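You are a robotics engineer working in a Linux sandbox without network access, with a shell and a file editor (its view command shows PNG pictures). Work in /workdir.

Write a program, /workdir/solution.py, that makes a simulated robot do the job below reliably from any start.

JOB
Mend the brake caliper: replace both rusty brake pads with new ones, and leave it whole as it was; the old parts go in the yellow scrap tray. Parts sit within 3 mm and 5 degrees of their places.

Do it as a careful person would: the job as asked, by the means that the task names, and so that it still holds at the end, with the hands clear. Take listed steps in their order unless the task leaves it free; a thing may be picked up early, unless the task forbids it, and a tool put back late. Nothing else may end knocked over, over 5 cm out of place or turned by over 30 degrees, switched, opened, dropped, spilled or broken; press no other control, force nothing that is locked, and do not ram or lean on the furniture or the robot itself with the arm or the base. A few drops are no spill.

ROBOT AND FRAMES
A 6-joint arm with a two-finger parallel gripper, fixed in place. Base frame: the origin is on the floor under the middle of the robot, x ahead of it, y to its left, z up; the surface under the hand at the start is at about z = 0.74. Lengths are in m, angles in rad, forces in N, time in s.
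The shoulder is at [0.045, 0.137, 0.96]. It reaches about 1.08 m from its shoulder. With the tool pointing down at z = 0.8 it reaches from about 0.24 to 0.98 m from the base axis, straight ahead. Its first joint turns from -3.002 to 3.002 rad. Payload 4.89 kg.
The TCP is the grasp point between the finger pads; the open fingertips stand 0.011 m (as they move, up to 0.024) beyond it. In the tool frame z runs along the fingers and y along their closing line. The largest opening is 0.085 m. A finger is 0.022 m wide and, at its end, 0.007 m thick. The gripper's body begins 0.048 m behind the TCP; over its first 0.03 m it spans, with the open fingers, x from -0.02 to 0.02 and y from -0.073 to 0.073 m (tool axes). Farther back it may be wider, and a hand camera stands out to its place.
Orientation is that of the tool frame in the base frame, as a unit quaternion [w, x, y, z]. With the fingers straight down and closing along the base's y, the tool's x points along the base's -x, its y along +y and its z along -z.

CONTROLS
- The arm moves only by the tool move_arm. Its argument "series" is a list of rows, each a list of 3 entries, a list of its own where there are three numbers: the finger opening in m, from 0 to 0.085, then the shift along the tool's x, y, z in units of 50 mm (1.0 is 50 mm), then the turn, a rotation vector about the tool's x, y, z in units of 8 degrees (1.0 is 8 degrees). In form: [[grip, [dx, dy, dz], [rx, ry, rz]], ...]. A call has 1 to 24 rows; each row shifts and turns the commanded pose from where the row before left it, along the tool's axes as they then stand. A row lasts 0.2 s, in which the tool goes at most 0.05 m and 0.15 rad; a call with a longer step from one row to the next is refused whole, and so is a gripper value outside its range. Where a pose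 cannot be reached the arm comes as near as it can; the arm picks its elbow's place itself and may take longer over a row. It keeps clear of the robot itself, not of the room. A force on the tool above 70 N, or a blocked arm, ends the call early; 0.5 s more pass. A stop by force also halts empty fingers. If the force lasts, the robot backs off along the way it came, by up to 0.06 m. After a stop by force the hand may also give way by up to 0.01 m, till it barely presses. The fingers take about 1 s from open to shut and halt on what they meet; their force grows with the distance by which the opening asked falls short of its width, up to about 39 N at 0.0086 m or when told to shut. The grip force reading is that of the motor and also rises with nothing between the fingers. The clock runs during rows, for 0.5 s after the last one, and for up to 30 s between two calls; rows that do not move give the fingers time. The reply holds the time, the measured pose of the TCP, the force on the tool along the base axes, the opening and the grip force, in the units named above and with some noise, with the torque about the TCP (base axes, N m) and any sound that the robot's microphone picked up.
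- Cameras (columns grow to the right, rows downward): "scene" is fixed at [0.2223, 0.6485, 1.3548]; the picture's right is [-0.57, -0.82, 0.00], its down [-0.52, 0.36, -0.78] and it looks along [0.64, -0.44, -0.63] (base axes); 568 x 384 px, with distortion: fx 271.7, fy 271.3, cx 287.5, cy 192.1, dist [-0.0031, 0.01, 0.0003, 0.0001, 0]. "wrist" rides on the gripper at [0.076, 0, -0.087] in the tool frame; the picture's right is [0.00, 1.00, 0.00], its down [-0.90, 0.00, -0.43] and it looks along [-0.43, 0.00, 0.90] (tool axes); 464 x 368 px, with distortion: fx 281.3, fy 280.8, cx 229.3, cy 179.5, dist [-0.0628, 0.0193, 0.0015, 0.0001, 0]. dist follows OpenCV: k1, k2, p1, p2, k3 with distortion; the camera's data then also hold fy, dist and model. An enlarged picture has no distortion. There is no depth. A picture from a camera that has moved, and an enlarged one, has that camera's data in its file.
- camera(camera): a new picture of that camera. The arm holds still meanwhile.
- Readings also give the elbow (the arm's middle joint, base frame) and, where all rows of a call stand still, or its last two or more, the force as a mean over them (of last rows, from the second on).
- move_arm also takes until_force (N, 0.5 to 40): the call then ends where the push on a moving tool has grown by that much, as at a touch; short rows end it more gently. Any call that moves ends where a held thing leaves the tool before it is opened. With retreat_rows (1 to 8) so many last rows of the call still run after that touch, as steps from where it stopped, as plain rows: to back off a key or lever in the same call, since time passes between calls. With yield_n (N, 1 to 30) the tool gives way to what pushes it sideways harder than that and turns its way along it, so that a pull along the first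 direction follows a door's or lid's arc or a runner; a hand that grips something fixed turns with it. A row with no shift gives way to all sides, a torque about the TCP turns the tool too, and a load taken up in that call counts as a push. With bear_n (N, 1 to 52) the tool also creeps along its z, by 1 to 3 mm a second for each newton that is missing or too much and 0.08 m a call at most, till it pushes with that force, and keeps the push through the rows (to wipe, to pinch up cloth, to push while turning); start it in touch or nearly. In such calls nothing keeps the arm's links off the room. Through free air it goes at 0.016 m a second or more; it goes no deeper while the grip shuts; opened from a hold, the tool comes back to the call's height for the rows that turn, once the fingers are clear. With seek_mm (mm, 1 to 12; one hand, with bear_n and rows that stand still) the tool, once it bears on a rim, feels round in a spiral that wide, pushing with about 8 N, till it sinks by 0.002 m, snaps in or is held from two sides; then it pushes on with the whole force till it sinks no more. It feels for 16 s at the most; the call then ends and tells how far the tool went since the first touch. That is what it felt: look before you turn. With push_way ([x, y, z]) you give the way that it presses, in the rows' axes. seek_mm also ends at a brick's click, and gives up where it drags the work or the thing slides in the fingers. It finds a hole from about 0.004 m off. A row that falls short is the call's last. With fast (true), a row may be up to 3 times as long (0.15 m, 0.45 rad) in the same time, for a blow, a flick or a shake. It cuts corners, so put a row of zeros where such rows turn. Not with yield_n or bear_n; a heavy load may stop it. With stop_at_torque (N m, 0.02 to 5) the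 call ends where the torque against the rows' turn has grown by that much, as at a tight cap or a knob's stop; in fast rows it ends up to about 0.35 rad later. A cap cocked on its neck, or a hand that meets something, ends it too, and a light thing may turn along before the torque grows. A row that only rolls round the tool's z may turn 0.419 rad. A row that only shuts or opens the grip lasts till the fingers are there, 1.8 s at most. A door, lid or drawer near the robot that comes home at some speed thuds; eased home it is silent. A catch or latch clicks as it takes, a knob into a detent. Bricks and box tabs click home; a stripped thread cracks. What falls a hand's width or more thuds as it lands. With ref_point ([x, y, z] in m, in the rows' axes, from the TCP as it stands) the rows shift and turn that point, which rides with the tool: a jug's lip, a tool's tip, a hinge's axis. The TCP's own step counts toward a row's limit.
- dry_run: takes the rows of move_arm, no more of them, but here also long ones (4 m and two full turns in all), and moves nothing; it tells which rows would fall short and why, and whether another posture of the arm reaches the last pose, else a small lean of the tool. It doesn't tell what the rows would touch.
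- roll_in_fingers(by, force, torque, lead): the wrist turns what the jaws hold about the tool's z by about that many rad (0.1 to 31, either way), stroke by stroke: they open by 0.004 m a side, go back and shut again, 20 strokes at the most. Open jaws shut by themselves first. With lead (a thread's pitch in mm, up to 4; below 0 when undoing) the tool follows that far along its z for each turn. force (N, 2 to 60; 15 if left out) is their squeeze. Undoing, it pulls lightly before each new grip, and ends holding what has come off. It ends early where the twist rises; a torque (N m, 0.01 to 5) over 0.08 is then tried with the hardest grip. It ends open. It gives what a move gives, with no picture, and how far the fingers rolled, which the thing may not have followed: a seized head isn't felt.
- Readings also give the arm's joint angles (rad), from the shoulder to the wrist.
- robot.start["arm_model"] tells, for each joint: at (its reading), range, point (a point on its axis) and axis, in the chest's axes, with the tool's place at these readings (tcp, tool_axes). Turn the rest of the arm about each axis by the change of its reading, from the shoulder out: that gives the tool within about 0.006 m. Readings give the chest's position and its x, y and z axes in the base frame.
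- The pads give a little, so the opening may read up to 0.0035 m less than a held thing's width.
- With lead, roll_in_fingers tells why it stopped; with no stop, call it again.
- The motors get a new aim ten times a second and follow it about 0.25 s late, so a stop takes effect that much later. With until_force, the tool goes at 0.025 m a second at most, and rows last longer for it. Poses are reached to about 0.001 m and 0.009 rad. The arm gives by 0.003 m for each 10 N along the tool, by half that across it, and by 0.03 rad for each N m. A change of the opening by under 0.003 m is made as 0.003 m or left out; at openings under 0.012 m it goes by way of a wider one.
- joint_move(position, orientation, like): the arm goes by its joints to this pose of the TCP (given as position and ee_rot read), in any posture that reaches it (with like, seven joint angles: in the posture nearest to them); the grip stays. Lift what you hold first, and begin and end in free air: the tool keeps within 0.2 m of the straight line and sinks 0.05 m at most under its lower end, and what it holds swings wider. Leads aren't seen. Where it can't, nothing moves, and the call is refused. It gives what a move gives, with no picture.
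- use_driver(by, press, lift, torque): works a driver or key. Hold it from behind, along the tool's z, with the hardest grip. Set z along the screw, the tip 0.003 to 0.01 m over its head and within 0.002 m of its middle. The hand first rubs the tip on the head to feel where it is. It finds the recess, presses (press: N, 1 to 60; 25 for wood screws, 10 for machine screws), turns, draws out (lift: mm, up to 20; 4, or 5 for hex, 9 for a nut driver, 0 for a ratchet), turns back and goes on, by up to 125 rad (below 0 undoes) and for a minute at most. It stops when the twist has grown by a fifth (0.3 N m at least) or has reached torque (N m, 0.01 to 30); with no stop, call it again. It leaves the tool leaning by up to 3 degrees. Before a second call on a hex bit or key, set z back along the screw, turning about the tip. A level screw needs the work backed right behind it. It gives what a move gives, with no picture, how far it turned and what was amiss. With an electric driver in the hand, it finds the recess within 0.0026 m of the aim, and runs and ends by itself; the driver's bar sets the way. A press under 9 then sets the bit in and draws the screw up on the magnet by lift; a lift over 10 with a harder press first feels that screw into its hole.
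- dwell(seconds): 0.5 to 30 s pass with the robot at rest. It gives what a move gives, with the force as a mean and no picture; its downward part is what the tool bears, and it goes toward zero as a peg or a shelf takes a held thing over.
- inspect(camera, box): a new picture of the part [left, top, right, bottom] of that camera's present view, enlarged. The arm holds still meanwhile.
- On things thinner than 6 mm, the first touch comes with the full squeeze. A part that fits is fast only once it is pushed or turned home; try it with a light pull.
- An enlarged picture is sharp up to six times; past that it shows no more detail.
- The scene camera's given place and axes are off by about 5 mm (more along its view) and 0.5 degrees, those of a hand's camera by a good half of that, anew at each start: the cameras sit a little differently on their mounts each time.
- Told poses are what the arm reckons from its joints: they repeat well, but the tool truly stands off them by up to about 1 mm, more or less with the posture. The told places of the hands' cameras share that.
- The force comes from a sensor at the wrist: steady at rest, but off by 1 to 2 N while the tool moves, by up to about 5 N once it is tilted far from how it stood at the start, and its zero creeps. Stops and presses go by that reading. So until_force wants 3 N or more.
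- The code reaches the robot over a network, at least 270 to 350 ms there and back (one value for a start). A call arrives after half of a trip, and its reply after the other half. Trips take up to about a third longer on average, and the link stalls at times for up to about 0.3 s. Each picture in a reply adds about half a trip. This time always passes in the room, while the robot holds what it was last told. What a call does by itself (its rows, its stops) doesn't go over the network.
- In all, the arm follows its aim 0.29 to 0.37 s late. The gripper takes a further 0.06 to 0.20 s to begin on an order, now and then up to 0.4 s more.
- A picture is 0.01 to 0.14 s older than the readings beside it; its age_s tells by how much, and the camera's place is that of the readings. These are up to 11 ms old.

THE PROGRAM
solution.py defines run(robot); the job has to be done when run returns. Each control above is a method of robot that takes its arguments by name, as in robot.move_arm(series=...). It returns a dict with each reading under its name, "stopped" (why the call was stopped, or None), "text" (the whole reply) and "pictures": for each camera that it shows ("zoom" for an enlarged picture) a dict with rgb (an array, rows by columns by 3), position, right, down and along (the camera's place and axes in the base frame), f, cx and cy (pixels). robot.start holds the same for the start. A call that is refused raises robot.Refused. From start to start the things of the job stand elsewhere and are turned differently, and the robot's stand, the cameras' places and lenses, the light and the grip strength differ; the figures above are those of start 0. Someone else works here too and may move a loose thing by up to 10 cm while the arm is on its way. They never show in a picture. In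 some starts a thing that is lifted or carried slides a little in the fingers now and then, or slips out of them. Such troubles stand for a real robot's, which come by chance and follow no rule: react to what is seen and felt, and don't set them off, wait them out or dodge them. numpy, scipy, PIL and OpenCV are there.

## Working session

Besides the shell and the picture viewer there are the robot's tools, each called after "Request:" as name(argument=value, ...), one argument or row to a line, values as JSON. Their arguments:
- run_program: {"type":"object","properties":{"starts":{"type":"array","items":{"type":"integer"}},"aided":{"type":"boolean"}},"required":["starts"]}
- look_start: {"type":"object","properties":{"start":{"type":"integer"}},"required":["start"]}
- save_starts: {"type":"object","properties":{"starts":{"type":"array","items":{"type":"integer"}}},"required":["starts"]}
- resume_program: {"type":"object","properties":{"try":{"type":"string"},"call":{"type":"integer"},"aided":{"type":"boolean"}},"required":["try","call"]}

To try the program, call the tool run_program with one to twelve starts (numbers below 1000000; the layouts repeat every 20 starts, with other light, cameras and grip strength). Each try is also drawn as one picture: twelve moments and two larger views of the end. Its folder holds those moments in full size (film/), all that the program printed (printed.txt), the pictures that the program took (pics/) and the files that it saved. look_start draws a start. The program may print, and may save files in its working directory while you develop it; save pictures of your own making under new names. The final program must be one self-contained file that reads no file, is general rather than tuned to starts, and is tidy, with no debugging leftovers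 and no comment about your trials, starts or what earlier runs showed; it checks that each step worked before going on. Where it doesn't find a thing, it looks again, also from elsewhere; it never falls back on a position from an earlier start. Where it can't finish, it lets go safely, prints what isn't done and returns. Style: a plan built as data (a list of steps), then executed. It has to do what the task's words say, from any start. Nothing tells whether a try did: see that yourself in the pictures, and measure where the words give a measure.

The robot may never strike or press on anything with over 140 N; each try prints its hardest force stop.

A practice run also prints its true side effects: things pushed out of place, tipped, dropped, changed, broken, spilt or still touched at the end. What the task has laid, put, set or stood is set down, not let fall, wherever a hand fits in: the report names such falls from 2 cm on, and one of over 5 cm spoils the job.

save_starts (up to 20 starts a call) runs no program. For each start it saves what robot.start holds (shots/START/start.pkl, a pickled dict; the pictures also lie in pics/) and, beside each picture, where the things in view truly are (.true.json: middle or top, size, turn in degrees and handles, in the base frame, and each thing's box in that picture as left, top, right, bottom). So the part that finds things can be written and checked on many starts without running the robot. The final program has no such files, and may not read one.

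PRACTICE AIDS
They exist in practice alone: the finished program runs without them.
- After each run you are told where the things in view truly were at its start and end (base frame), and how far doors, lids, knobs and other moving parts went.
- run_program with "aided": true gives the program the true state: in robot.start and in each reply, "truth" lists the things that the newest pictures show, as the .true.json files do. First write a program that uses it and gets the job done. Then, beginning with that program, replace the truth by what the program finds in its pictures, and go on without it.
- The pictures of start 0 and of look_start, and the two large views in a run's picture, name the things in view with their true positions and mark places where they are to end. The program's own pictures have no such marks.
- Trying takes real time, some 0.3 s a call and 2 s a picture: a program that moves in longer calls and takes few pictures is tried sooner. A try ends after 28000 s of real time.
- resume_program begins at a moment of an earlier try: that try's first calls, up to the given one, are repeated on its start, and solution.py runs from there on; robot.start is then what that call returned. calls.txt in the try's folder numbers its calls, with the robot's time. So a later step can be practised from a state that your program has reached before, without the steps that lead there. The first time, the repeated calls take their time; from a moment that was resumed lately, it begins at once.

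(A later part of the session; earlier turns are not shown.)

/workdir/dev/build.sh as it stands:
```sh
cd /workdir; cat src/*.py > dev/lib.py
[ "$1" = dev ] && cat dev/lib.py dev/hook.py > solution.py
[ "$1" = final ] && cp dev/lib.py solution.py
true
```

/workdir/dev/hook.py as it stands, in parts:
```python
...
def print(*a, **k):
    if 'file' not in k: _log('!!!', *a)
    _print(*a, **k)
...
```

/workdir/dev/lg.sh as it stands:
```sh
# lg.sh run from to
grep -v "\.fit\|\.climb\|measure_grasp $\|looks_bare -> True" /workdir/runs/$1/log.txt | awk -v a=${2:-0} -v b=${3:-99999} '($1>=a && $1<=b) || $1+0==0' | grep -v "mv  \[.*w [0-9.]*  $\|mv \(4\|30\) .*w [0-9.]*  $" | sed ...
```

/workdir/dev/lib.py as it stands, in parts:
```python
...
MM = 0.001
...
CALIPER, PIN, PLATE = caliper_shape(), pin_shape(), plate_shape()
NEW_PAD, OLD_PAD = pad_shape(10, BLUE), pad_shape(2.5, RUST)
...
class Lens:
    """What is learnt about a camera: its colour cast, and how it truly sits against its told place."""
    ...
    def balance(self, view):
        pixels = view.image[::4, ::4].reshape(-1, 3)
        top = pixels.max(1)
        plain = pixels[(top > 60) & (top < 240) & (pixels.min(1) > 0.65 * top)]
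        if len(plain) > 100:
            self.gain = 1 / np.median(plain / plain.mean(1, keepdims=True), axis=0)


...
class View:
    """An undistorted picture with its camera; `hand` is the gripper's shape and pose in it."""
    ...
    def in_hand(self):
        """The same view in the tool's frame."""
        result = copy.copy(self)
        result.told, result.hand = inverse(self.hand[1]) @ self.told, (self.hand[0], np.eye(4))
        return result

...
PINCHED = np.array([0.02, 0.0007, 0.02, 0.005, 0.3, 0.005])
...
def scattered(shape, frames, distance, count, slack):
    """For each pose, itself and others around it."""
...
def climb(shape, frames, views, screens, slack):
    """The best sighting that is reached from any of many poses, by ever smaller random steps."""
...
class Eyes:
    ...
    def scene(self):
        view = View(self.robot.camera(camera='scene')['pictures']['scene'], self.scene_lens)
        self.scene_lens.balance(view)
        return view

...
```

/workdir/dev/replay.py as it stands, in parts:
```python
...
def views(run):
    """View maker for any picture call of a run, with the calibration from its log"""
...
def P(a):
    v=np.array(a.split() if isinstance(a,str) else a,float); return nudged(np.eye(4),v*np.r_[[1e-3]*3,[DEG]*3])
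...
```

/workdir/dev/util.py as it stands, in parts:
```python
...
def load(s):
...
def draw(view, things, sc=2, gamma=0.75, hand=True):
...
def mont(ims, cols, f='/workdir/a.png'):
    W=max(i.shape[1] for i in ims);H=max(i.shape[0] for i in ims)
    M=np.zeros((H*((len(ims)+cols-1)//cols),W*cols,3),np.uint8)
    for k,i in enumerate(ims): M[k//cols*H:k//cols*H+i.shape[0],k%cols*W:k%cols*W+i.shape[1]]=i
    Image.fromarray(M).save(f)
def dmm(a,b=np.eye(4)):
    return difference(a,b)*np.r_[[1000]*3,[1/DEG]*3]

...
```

```bash
cd /workdir; ls runs; sh dev/lg.sh 008_start0 | head -150
```

```text
002_start0
003_start0
004_start0
005_start0
006_start0
006_start1
006_start10
006_start11
006_start12
006_start13
006_start16
006_start18
006_start19
006_start4
006_start5
006_start6
007_start0
008_start0
 1 0 perform =========== survey (real 1 cpu 1)
 2 0 .search [676.6 -82.6 740.7 -0.0 -0.1 0.2] in 0.82 e 0.62 c 0.76
 2 0 .search [978.1 -228.9 739.5 -0.1 0.0 175.6] in 0.82 e 0.56 c 0.28
 2 0 .search [965.6 -43.7 740.3 -0.0 -0.1 -46.4] in 0.80 e 0.52 c 0.24
 2 0 .search [964.5 64.9 738.8 0.0 -0.1 -169.0] in 0.80 e 0.50 c 0.25
 5 11 .search [679.3 -70.3 741.1 -0.0 -0.1 179.9] in 0.84 e 0.73 c 0.74
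 17 31 measure_caliper -> ('[680.5 -70.9 740.0 -0.1 -0.0 -0.2]', '[-1.8 0.4 3.6 0.0 0.0 0.0]')
 27 48 .search [222.0 -2.7 4.7 -0.0 -0.0 0.4] in 0.43 e 0.70 c 0.83
 27 48 .search [-30.4 -241.4 -1.5 -0.0 0.0 -0.0] in 0.57 e 0.90 c 1.00
 27 48 .search [4.4 249.4 -0.7 0.1 -0.0 -0.2] in 0.87 e 0.71 c 1.00
 27 48 .search [-159.6 -91.0 24.5 -7.1 4.0 -60.2] in 0.71 e 0.88 c 0.90
 27 48 .search [-170.3 -261.8 51.6 24.7 146.9 -44.5] in 0.50 e 0.56 c 0.93
 30 63 .search [-159.8 -89.6 28.7 -7.0 3.9 -60.4] in 0.76 e 0.94 c 0.98
 33 69 locate -> ('far new pad', '[-160.1 -89.5 29.2 -6.9 3.8 -60.3]', 'err [0.5 -1.5 -0.3]')
 33 69 .search [-180.8 -255.1 56.6 -12.5 62.4 -41.1] in 0.53 e 0.74 c 0.95
 36 74 .search [-173.8 -284.6 60.1 166.4 -59.8 3.6] in 0.45 e 0.47 c 0.97
 39 80 .search [-174.6 -298.4 29.4 -2.7 -9.6 150.6] in 0.63 e 0.87 c 0.96
 39 80 locate -> ('near new pad', '[-174.6 -298.4 29.4 -2.7 -9.6 150.6]', 'err [-0.5 -1.0 0.1]')
 39 80 perform =========== lay_aside left pin (real 65 cpu 30)
 45 91 locate -> ('left pin', '[-50.4 24.1 87.2 0.1 -0.1 -0.1]', 'err [0.3 -0.8 0.3]')
 49 91 choose -> ('w13 o28 [-9.0 0.0 21.0 0.0 180.0 0.0] c1.6', 'tilt 0 8', '[-219.5 83.7 7.5 7.9 -2.1 -30.9]')
 60 119 mv [-167.0 24.6 107.7] F [0.4 0.4 0.4] w 12.9 pop
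 63 125 measure_grasp -> slid [-0.2 -0.2 0.4 0.1 -0.4 0.1]
 69 136 mv 3 [-228.9 86.3 28.6] F [-0.0 0.7 1.0] w 12.9 row 11
 69 136 release [-219.6 84.1 7.3 8.0 -2.5 -30.9]
 77 148 locate -> ('left pin', '[-220.6 81.5 6.2 30.0 -5.9 -30.0]', 'err [0.9 -0.9 -0.6]')
 77 148 perform =========== lay_aside right pin (real 108 cpu 33)
 83 158 locate -> ('right pin', '[-50.1 -23.9 86.2 0.5 -0.0 -0.0]', 'err [0.4 -0.8 -0.7]')
 87 158 choose -> ('w13 o28 [-9.0 0.0 21.0 0.0 180.0 0.0] c1.6', 'tilt 0 8', '[-224.4 212.1 7.4 8.0 -1.1 -15.3]')
 97 185 mv [-166.8 -23.6 106.6] F [0.6 0.2 0.3] w 12.9 pop
 100 191 measure_grasp -> slid [-2.7 -0.2 0.8 -0.4 2.1 0.2]
 106 202 mv 3 [-237.8 212.8 27.6] F [-0.1 -0.3 0.7] w 12.9 row 12
 106 202 release [-225.0 212.2 6.4 8.0 -1.1 -15.0]
 114 215 locate -> ('right pin', '[-226.2 209.4 6.4 28.8 -1.4 -14.1]', 'err [0.7 -0.9 -0.4]')
 114 215 perform =========== lay_aside plate (real 152 cpu 36)
 120 224 locate -> ('plate', '[0.2 -0.1 95.7 0.2 0.3 -0.1]', 'err [0.7 -0.9 -0.6]')
 122 224 choose -> ('w12 o27 [0.0 0.0 29.5 0.0 180.0 0.0] c0.9', 'tilt 0 0', '[-240.0 -140.0 14.3 0.0 0.0 -55.3]')
 131 245 measure_grasp -> slid [0.0 -0.1 0.6 0.0 0.5 0.0]
 132 245 looks_bare -> False
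 132 245 !!! lay_aside plate: the place for the plate does not look free
 137 254 measure_grasp -> slid [0.1 -0.0 -0.0 0.0 -0.2 0.0]
 138 254 looks_bare -> False
 138 254 !!! lay_aside plate: the place for the plate does not look free
 143 262 measure_grasp -> slid [0.3 -0.0 -0.3 -0.0 -0.4 0.0]
 149 273 mv 3 [-259.8 -360.0 44.0] F [-0.2 -0.3 0.6] w 12.0 row 11
 149 273 release [-260.1 -359.8 14.2 -0.3 -0.2 -76.0]
 157 286 locate -> ('plate', '[-260.2 -360.4 13.7 0.1 -0.2 -76.0]', 'err [0.1 -1.4 -0.3]')
 157 286 perform =========== scrap near rusty pad (real 205 cpu 40)
 164 300 locate -> ('near rusty pad', '[-24.7 0.1 65.2 -0.3 0.3 -90.0]', 'err [0.1 -0.7 -0.8]')
 167 306 .search [5.0 249.9 -1.0 -0.3 0.2 -180.0] in 0.87 e 0.74 c 1.00
 171 306 choose -> ('w5 o20 [0.0 0.0 41.4 0.0 180.0 0.0] c0.8', 'tilt 0 45', '[25.0 294.0 27.2 45.1 0.0 0.0]')
 185 344 measure_grasp -> slid [2.5 -0.0 -1.8 -0.1 -4.3 -0.1]
 186 344 looks_bare -> False
 186 344 !!! scrap near rusty pad: the place for the near rusty pad does not look free
 192 354 measure_grasp -> slid [-0.2 0.0 0.2 0.0 -0.0 0.0]
 198 365 mv 3 [-176.0 324.5 72.4] F [-0.7 0.6 0.4] w 4.8 row 9
 198 365 release [-178.8 318.4 33.0 -5.9 -1.5 26.6]
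 203 372 .search [-188.0 340.0 4.5 -88.0 -19.9 20.4] in 0.90 e 0.95 c 0.95
 206 378 locate -> ('near rusty pad', '[-187.9 340.1 4.1 -88.6 -20.2 20.1]', 'err [0.8 -0.2 -1.4]')
 209 383 .search [4.7 250.0 -0.9 0.1 -0.0 179.9] in 0.87 e 0.73 c 1.00
 213 383 choose -> ('w60 o75 [0.0 0.0 18.6 0.0 127.3 127.3] c1.9', 'tilt 0 0', '[24.7 249.9 9.2 -89.9 0.1 -0.1]')
 227 416 measure_grasp -> slid [0.7 -0.2 -0.1 -0.0 -0.5 0.1]
 230 422 mv 3 [26.0 249.9 27.2] F [-0.1 0.3 0.6] w 60.0 row 12
 230 422 release [25.1 249.8 8.7 -89.8 0.0 -0.1]
 238 434 locate -> ('near rusty pad', '[25.1 249.6 8.4 -90.3 0.2 -0.1]', 'err [0.5 -0.4 -1.1]')
 241 440 .search [5.0 249.9 -0.6 -0.0 0.1 -180.0] in 0.86 e 0.74 c 0.99
 241 440 perform =========== scrap far rusty pad (real 313 cpu 57)
 247 449 locate -> ('far rusty pad', '[24.5 0.2 65.6 -0.4 0.4 89.8]', 'err [0.8 -0.7 -0.3]')
 250 454 .search [4.8 250.1 -0.8 -0.2 0.1 -180.0] in 0.86 e 0.74 c 1.00
 254 454 choose -> ('w5 o20 [0.0 0.0 41.4 180.0 0.0 0.0] c0.8', 'tilt 1 45', '[24.8 250.9 27.9 -0.0 68.9 -166.2]')
 268 492 measure_grasp -> slid [-0.1 0.0 1.2 -0.0 0.3 -0.0]
 269 492 looks_bare -> False
 269 492 !!! scrap far rusty pad: the place for the far rusty pad does not look free
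 275 502 measure_grasp -> slid [-0.0 -0.1 0.2 -0.0 0.1 0.1]
 281 513 mv 3 [-180.2 316.5 71.8] F [-0.7 0.5 0.8] w 4.8 row 12
 281 513 release [-179.4 321.0 29.2 -0.6 -9.7 176.6]
 286 520 .search [-181.1 297.1 4.6 -3.4 -125.4 125.8] in 0.90 e 0.96 c 0.96
 289 526 locate -> ('far rusty pad', '[-181.0 297.1 4.5 -3.6 -125.4 126.0]', 'err [0.5 -0.2 -1.0]')
 292 532 .search [4.8 250.0 -0.9 0.1 0.0 180.0] in 0.86 e 0.73 c 1.00
 300 532 choose -> ('w75 o85 [3.0 0.0 14.3 69.3 69.3 69.3] c1.8', 'tilt 0 0', '[24.8 250.0 9.2 -69.2 -69.3 69.2]')
 308 565 mv [28.0 249.8 57.8] F [0.4 1.0 0.8] w 54.3 row 17: the held thing left the tool; t 
 308 565 !!! scrap far rusty pad: stopped in row 17: the held thing left the tool
 312 569 .search [25.0 256.5 16.1 -69.5 -68.4 68.4] in 0.91 e 0.89 c 0.98
 315 576 locate -> ('far rusty pad', '[25.2 256.4 15.6 -69.9 -68.4 68.4]', 'err [0.7 -0.6 -0.8]')
 318 581 .search [4.9 249.9 -0.7 0.1 -0.2 180.0] in 0.86 e 0.74 c 0.99
 318 581 perform =========== fit far new pad (real 424 cpu 79)
 324 592 locate -> ('far new pad', '[-174.5 -298.2 29.3 -2.5 -9.8 150.6]', 'err [-0.4 -0.8 -0.1]')
 326 592 choose -> ('w5 o20 [0.0 0.0 37.4 180.0 0.0 0.0] c0.8', 'tilt 7 0', '[24.5 -0.0 66.0 0.0 0.0 90.0]')
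 335 615 measure_grasp -> slid [-0.2 -0.0 0.4 -0.1 -0.0 0.0]
 340 626 mv 7 [24.9 0.2 123.7] F [0.0 0.4 -1.4] w 4.8 
 341 629 mv 8 [25.0 0.4 105.9] F [-0.0 0.4 -1.1] w 4.8 row 9
 341 629 release [24.8 0.4 68.0 0.3 -0.1 90.2]
 349 641 locate -> ('far new pad', '[23.9 0.0 65.2 -0.6 -0.6 89.9]', 'err [0.4 -0.9 -0.8]')
 349 641 perform =========== fit near new pad (real 469 cpu 83)
 355 651 locate -> ('near new pad', '[-160.2 -89.6 29.8 -6.9 3.8 -60.3]', 'err [0.4 -1.5 0.2]')
 357 651 choose -> ('w5 o20 [0.0 0.0 37.4 0.0 180.0 0.0] c0.8', 'tilt 8 0', '[-24.5 0.0 66.0 -0.0 0.0 -90.0]')
 367 674 mv 30 [-156.1 -86.6 86.9] F [-0.0 0.9 0.2] w 0.0 row 7: the held thing left the tool; th 
 367 674 !!! fit near new pad: stopped in row 7: the held thing left the tool
 375 685 locate -> ('near new pad', '[-162.2 -89.7 29.3 -7.0 4.1 -60.4]', 'err [0.4 -1.7 -0.3]')
 377 685 choose -> ('w5 o20 [0.0 0.0 37.4 0.0 180.0 0.0] c0.8', 'tilt 8 0', '[-24.5 0.0 66.0 -0.0 0.0 -90.0]')
 391 715 measure_grasp -> slid [-0.1 -0.1 -0.2 -0.1 0.4 0.0]
 393 722 mv 7 [-24.9 0.4 123.0] F [-0.3 0.1 -1.0] w 4.8 
 394 724 mv 8 [-24.2 -0.3 102.6] F [-0.9 1.4 4.5] w 4.8 
 394 724 release [-24.4 -0.6 65.4 0.1 0.0 -90.0]
 403 741 locate -> ('near new pad', '[-23.9 -0.3 65.4 -0.3 1.0 -90.2]', 'err [0.7 -0.2 -0.6]')
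 403 741 perform =========== fit plate (real 533 cpu 88)
 409 752 locate -> ('plate', '[-260.0 -360.2 14.0 -0.3 -0.0 -76.1]', 'err [0.3 -1.2 0.1]')
 411 752 choose -> ('w12 o27 [0.0 0.0 29.5 0.0 180.0 0.0] c0.9', 'tilt 0 0', '[-0.0 0.0 96.0 0.0 0.0 0.0]')
 421 773 mv [-240.1 -333.2 165.6] F [-0.1 0.8 0.7] w 0.0 row 6: the held thing left the tool; th 
 421 773 !!! fit plate: stopped in row 6: the held thing left the tool
 425 778 .search [-254.7 -365.3 13.7 -0.1 0.1 107.5] in 0.85 e 0.89 c 1.00
 428 784 locate -> ('plate', '[-254.7 -365.4 13.5 -0.2 -0.3 -72.5]', 'err [-0.4 -1.4 -0.4]')
 430 784 choose -> ('w12 o27 [0.0 0.0 29.5 0.0 180.0 0.0] c0.9', 'tilt 0 0', '[-0.0 0.0 96.0 0.0 0.0 0.0]')
 442 809 mv 30 [-255.1 -365.0 63.0] F [-0.7 1.0 -0.1] w 0.0 row 7: the held thing left the tool; th 
 442 809 !!! fit plate: stopped in row 7: the held thing left the tool
 447 816 .search [-262.7 -360.6 13.2 -0.2 0.0 -74.7] in 0.86 e 0.91 c 1.00
 450 822 locate -> ('plate', '[-263.0 -360.2 14.5 0.0 -0.1 -74.7]', 'err [0.3 -1.2 0.6]')
 452 822 choose -> ('w12 o27 [0.0 0.0 29.5 0.0 180.0 0.0] c0.9', 'tilt 0 0', '[-0.0 0.0 96.0 0.0 0.0 0.0]')
 466 852 measure_grasp -> slid [0.4 -0.2 0.3 -0.0 1.0 0.1]
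 471 862 mv 7 [0.9 0.5 140.1] F [-0.2 0.8 1.4] w 12.0 row 5
 473 864 measure_grasp -> slid [0.2 -0.0 -0.4 -0.0 0.0 0.0]
 478 873 mv 7 [2.3 0.5 140.0] F [-0.0 0.9 1.2] w 12.0 row 5
 480 874 measure_grasp -> slid [0.0 -0.0 -0.0 -0.1 0.1 -0.0]
 485 883 mv 7 [-0.7 0.4 140.2] F [0.4 0.9 0.4] w 12.0 row 5
 487 885 measure_grasp -> slid [0.2 0.3 -0.3 -0.1 0.6 0.1]
 492 894 mv 7 [2.9 0.6 139.7] F [-0.1 1.0 1.6] w 12.0 row 5
 494 896 measure_grasp -> slid [-0.2 -0.1 0.3 -0.1 -0.1 -0.0]
 499 905 mv 7 [-1.8 -0.3 140.3] F [-0.1 0.8 1.1] w 12.0 row 5
 501 907 measure_grasp -> slid [0.1 -0.1 -0.0 -0.1 0.2 0.0]
 506 916 mv 7 [3.1 0.3 139.5] F [-0.9 1.2 1.3] w 12.0 row 5
 508 918 measure_grasp -> slid [-0.0 0.0 -0.1 -0.1 0.0 0.0]
 513 927 mv 7 [-2.6 0.4 140.5] F [-0.5 0.7 1.1] w 12.0 row 5
 514 929 !!! fit plate: the plate did not go in
 519 936 mv [-180.5 -58.6 161.2] F [-0.0 1.0 1.0] w 0.0 row 9: the held thing left the tool; th thud
 519 936 !!! fit plate: stopped in row 9: the held thing left the tool
 523 941 .search [-159.5 -48.7 16.0 87.1 112.5 50.9] in 0.89 e 0.82 c 1.00
 526 947 locate -> ('plate', '[-159.2 -49.1 14.9 -108.4 83.4 -37.8]', 'err [-0.2 -1.3 -0.6]')
 526 947 choose -> None
 526 947 choose -> None
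 528 947 choose -> ('w62 o77 [0.7 0.0 9.9 35.2 -35.2 -84.9] c1.7', 'tilt 4 4', '[-180.4 -59.6 14.8 -57.7 137.3 -62.4]')
 542 975 measure_grasp -> slid [0.2 -0.1 -0.1 -0.0 0.2 -0.0]
 547 984 mv 3 [-179.8 -59.9 24.7] F [-0.7 0.8 1.7] w 62.1 row 11
 547 984 release [-180.1 -59.8 14.9 -57.8 137.2 -62.7]
 555 997 locate -> ('plate', '[-180.3 -59.5 15.5 -57.8 137.0 -62.9]', 'err [0.4 -0.2 0.1]')
 555 997 choose -> None
 555 997 choose -> None
 557 997 choose -> ('w62 o77 [0.7 0.0 9.9 35.2 -35.2 -84.9] c1.7', 'tilt 4 4', '[-180.4 -59.6 14.8 -57.7 137.3 -62.4]')
 569 1020 measure_grasp -> slid [-0.0 -0.2 1.1 -0.1 -0.4 0.1]
 573 1029 mv 3 [-180.2 -59.6 26.0] F [-0.0 0.7 1.2] w 62.1 row 11
 573 1029 release [-180.3 -59.7 15.0 -57.5 137.2 -62.4]
```

View /workdir/start0/pics/000_wrist.png

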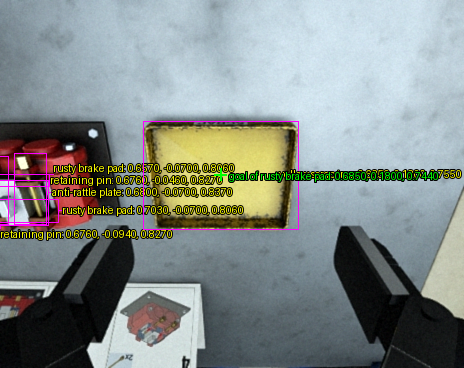

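```bash
cd /workdir/dev && export OMP_NUM_THREADS=1 && cat util.py | head -60; cat > t_edge.py <<'E'
from util import *
import json,glob
ims=[]
for s in range(20):
    st=pickle.load(open(f'/workdir/shots/{s}/start.pkl','rb'))
    p=st['pictures']['scene']; l=Lens(); v=View(p,l); l.balance(v)
    T=json.load(open(glob.glob(f'/workdir/shots/{s}/pics/*scene.true.json')[0]))
    T=T['things'] if isinstance(T,dict) else T
    if s==0: print([ (t['name'],{k:v for k,v in t.items() if k not in('name','box')}) for t in T][:3])
    im=np.uint8(v.image.clip(0,255)).copy()
    ims.append(cv2.resize(im,(284,192),interpolation=cv2.INTER_AREA))
mont(ims,5)
E
python t_edge.py
```

```text
import sys, os, json, pickle, time
os.system('sh /workdir/dev/build.sh')
sys.path.insert(0,'/workdir/dev')
from lib import *
import lib
from PIL import Image
np.set_printoptions(precision=2, suppress=True, linewidth=200)
S12=[0,1,4,5,6,10,11,12,13,16,18,19]
def tool_of(a):
    q=a['ee_rot']; return pose(a['position'], Rotation.from_quat(list(q[1:])+[q[0]]).as_matrix())
def load_pic(f):
    p=json.load(open(f+'.json')); p['rgb']=np.array(Image.open(f+'.png').convert('RGB')); return p
def load(s):
    d=pickle.load(open(f'/workdir/runs/006_start{s}/data.pkl','rb'))
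    w=[e for e in d if e['tag']!='scene']
    ms=[inverse(tool_of(e['arm']))@told_pose(e['pic']) for e in w]
    mount=nudged(ms[0], np.median([difference(m,ms[0]) for m in ms],0))
    lens=Lens(); lens.balance([e['pic'] for e in d if e['tag']=='first']); lens.mount=mount
    out={}
    for e in w:
        out.setdefault(e['tag'],[]).append(View(e['pic'],lens,(hand_shape(e['arm']['grip_width'],True), told_pose(e['pic'])@inverse(mount))))
    sl=Lens(); e=[e for e in d if e['tag']=='scene'][0]; sl.balance([e['pic']]); out['scene']=[View(e['pic'],sl)]
    T={}
    for e in d:
        for t in e['truth'] or []:
            if 'centre' in t and t not in T.setdefault(t['name'],[]): T[t['name']].append(t)
    pl=T['anti-rattle plate'][0]
    C=shift(*pl['centre'][:2],0.74)@turn(Z,(pl['yaw']+90)*DEG)
    return out,lens,C,T
def fitted(C):
    return [(k.shape,C@s) for n,(k,s) in PARTS.items() if 'new' not in n]
def draw(view, things, sc=2, gamma=0.75, hand=True):
    im=cv2.resize(np.uint8(255*(view.image.clip(0,255)/255)**gamma),None,fx=sc,fy=sc,interpolation=cv2.INTER_CUBIC)
    for k,(sh,fr) in enumerate(things):
        scr=[t for j,t in enumerate(things) if j!=k]
        m=EdgeMatch(view,sh,fr,view.screens(scr) if hand else scr,0.001)
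        for p,o,c in zip(m.pixels,m.offsets,m.clarity):
            q=(p+0.5)*sc-0.5
            cv2.circle(im,(int(q[0]*16),int(q[1]*16)),16,(0,255,0) if c>0 and abs(o)<2*m.noise else (255,0,255),-1,cv2.LINE_AA,4)
    return im
def mont(ims, cols, f='/workdir/a.png'):
    W=max(i.shape[1] for i in ims);H=max(i.shape[0] for i in ims)
    M=np.zeros((H*((len(ims)+cols-1)//cols),W*cols,3),np.uint8)
    for k,i in enumerate(ims): M[k//cols*H:k//cols*H+i.shape[0],k%cols*W:k%cols*W+i.shape[1]]=i
    Image.fromarray(M).save(f)
def dmm(a,b=np.eye(4)):
    return difference(a,b)*np.r_[[1000]*3,[1/DEG]*3]

def planes_fit(items, sym=(0,1), reaches=(4,4,3,3,3,2.5,2.5,2.5,2.5)):
    keys={}; ms=[]
    for view,sh,fr,scr,off in items:
        m=EdgeMatch(view,sh,fr,scr,0.001)
        if not len(m.index): continue
        g=m.by_pose[:,:3]@fr[:3,:3]; J=np.zeros((len(g),200))
        for k,i in enumerate(m.index):
            n1,n2=sh.normals[:,i]; p=sh.points[i]
            if n1@n2>0.9999: continue
            A=np.linalg.inv(np.array([n1,n2,sh.tangents[i]]))
            for j,n in enumerate((n1,n2)):
                nn=n.copy(); pp=p.copy()
[('new brake pad', {'centre': [0.503, -0.372, 0.769], 'size': [0.075, 0.015, 0.06], 'yaw': 151.0, 'tilt': 8, 'foot_top_z': [0.739, 0.8]}), ('new brake pad', {'centre': [0.524, -0.156, 0.769], 'size': [0.075, 0.015, 0.06], 'yaw': -60.0, 'tilt': 8, 'foot_top_z': [0.739, 0.8]}), ('anti-rattle plate', {'centre': [0.68, -0.07, 0.837], 'size': [0.062, 0.062, 0.031], 'yaw': -90.0, 'tilt': 0, 'foot_top_z': [0.821, 0.852]})]
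```

View /workdir/a.png

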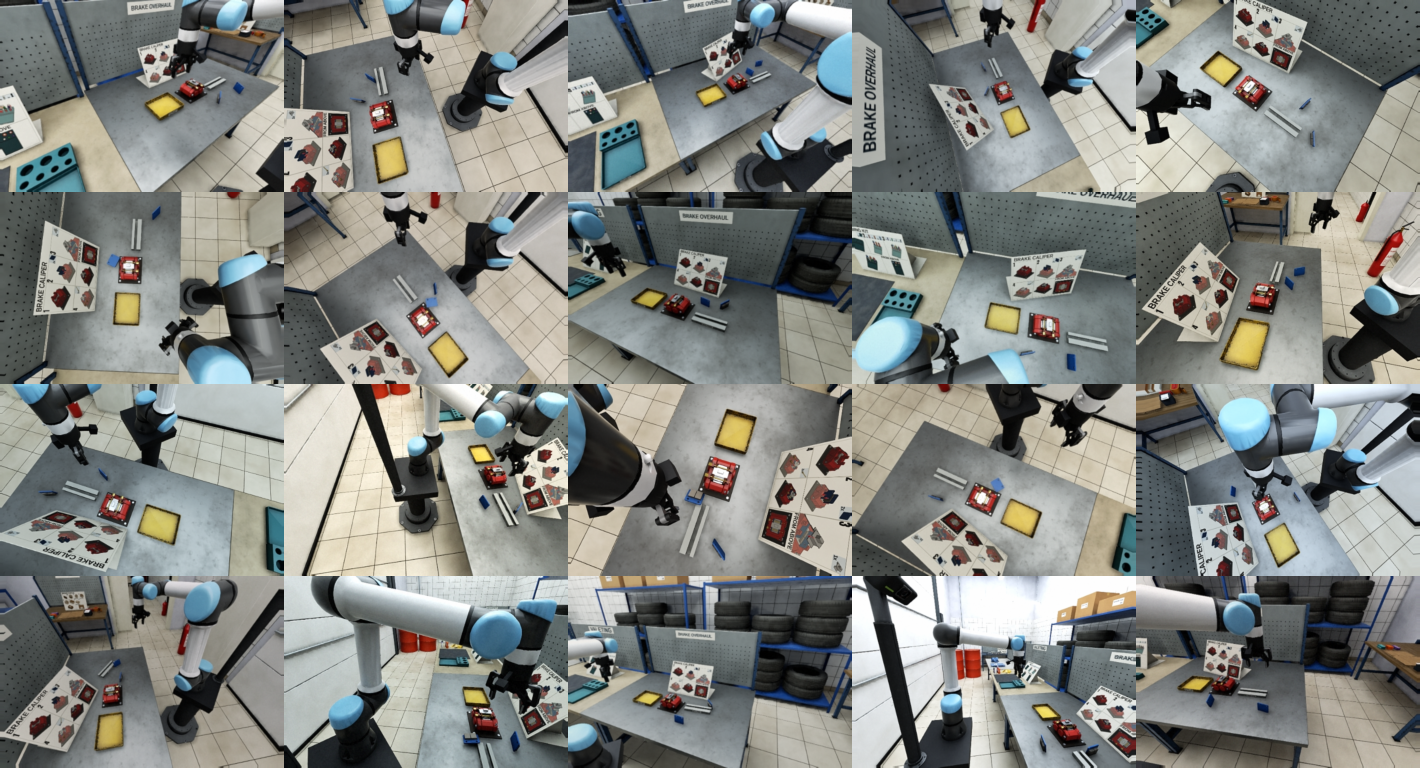

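```bash
cd /workdir/dev && export OMP_NUM_THREADS=1 && grep -n "^ *\(63\|100\|185\|268\) " ../runs/008_start0/log.txt | cut -c1-150; cat > t_inh.py <<'E'
from replay import *
V,C,R=views('008_start0')
ims=[]
for i,sh,nom in ((100,PIN,'-9 0 21 0 180 0'),(185,OLD_PAD,'0 0 41.4 0 180 0')):
    v=V(i).in_hand(); fr=P(nom)
    slack = PINCHED * (1, 1, 1, 30 if sh is PIN else 1, 1, 1)
    slid = climb(sh, scattered(sh, fr[None], 5 * MM, 3000, slack), [v], (), slack)
    print(dmm(slid.pose,fr), slid.edges, slid.colour)
    ims+= [draw(v,[(sh,fr)],sc=1.4),draw(v,[(sh,slid.pose)],sc=1.4)]
mont(ims,2)
E
python t_inh.py
```

```text
40:  63   125    .fit [-9.2 -0.2 21.4 -0.1 179.6 0.1] in 0.62 e 0.92 c 0.82
41:  63   125    .climb [-15.9 -0.2 31.0 0.5 -176.9 -1.6] in 0.64 e 0.81 c 0.91
42:  63   125   measure_grasp -> slid [-0.2 -0.2 0.4 0.1 -0.4 0.1]
62: 100   191    .fit [-10.7 -0.3 20.7 -0.1 180.0 -0.4] in 0.64 e 0.84 c 0.91
63: 100   191    .climb [-11.7 -0.2 21.8 0.3 -177.9 0.6] in 0.62 e 0.89 c 0.92
64: 100   191   measure_grasp -> slid [-2.7 -0.2 0.8 -0.4 2.1 0.2]
121: 185   344    .fit [0.4 -0.1 41.0 -0.2 -179.7 -0.1] in 0.39 e 0.86 c 0.77
122: 185   344    .climb [2.5 -0.0 39.6 0.2 175.7 -0.1] in 0.38 e 0.87 c 0.83
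123: 185   344   measure_grasp -> slid [2.5 -0.0 -1.8 -0.1 -4.3 -0.1]
171: 268   492    .fit [-0.1 0.0 42.6 180.0 -0.0 -0.5] in 0.40 e 0.86 c 0.68
172: 268   492    .climb [-0.2 0.2 43.4 179.3 0.1 8.8] in 0.37 e 0.81 c 0.66
173: 268   492   measure_grasp -> slid [-0.1 0.0 1.2 -0.0 0.3 -0.0]
[-2.82 -0.39  0.8   0.26  2.03  0.08] 0.8646248296097867 0.9237902586806105
[-2.51  0.08  2.47  0.   -2.96  0.18] 0.8438367976353148 0.7631304691855892
```

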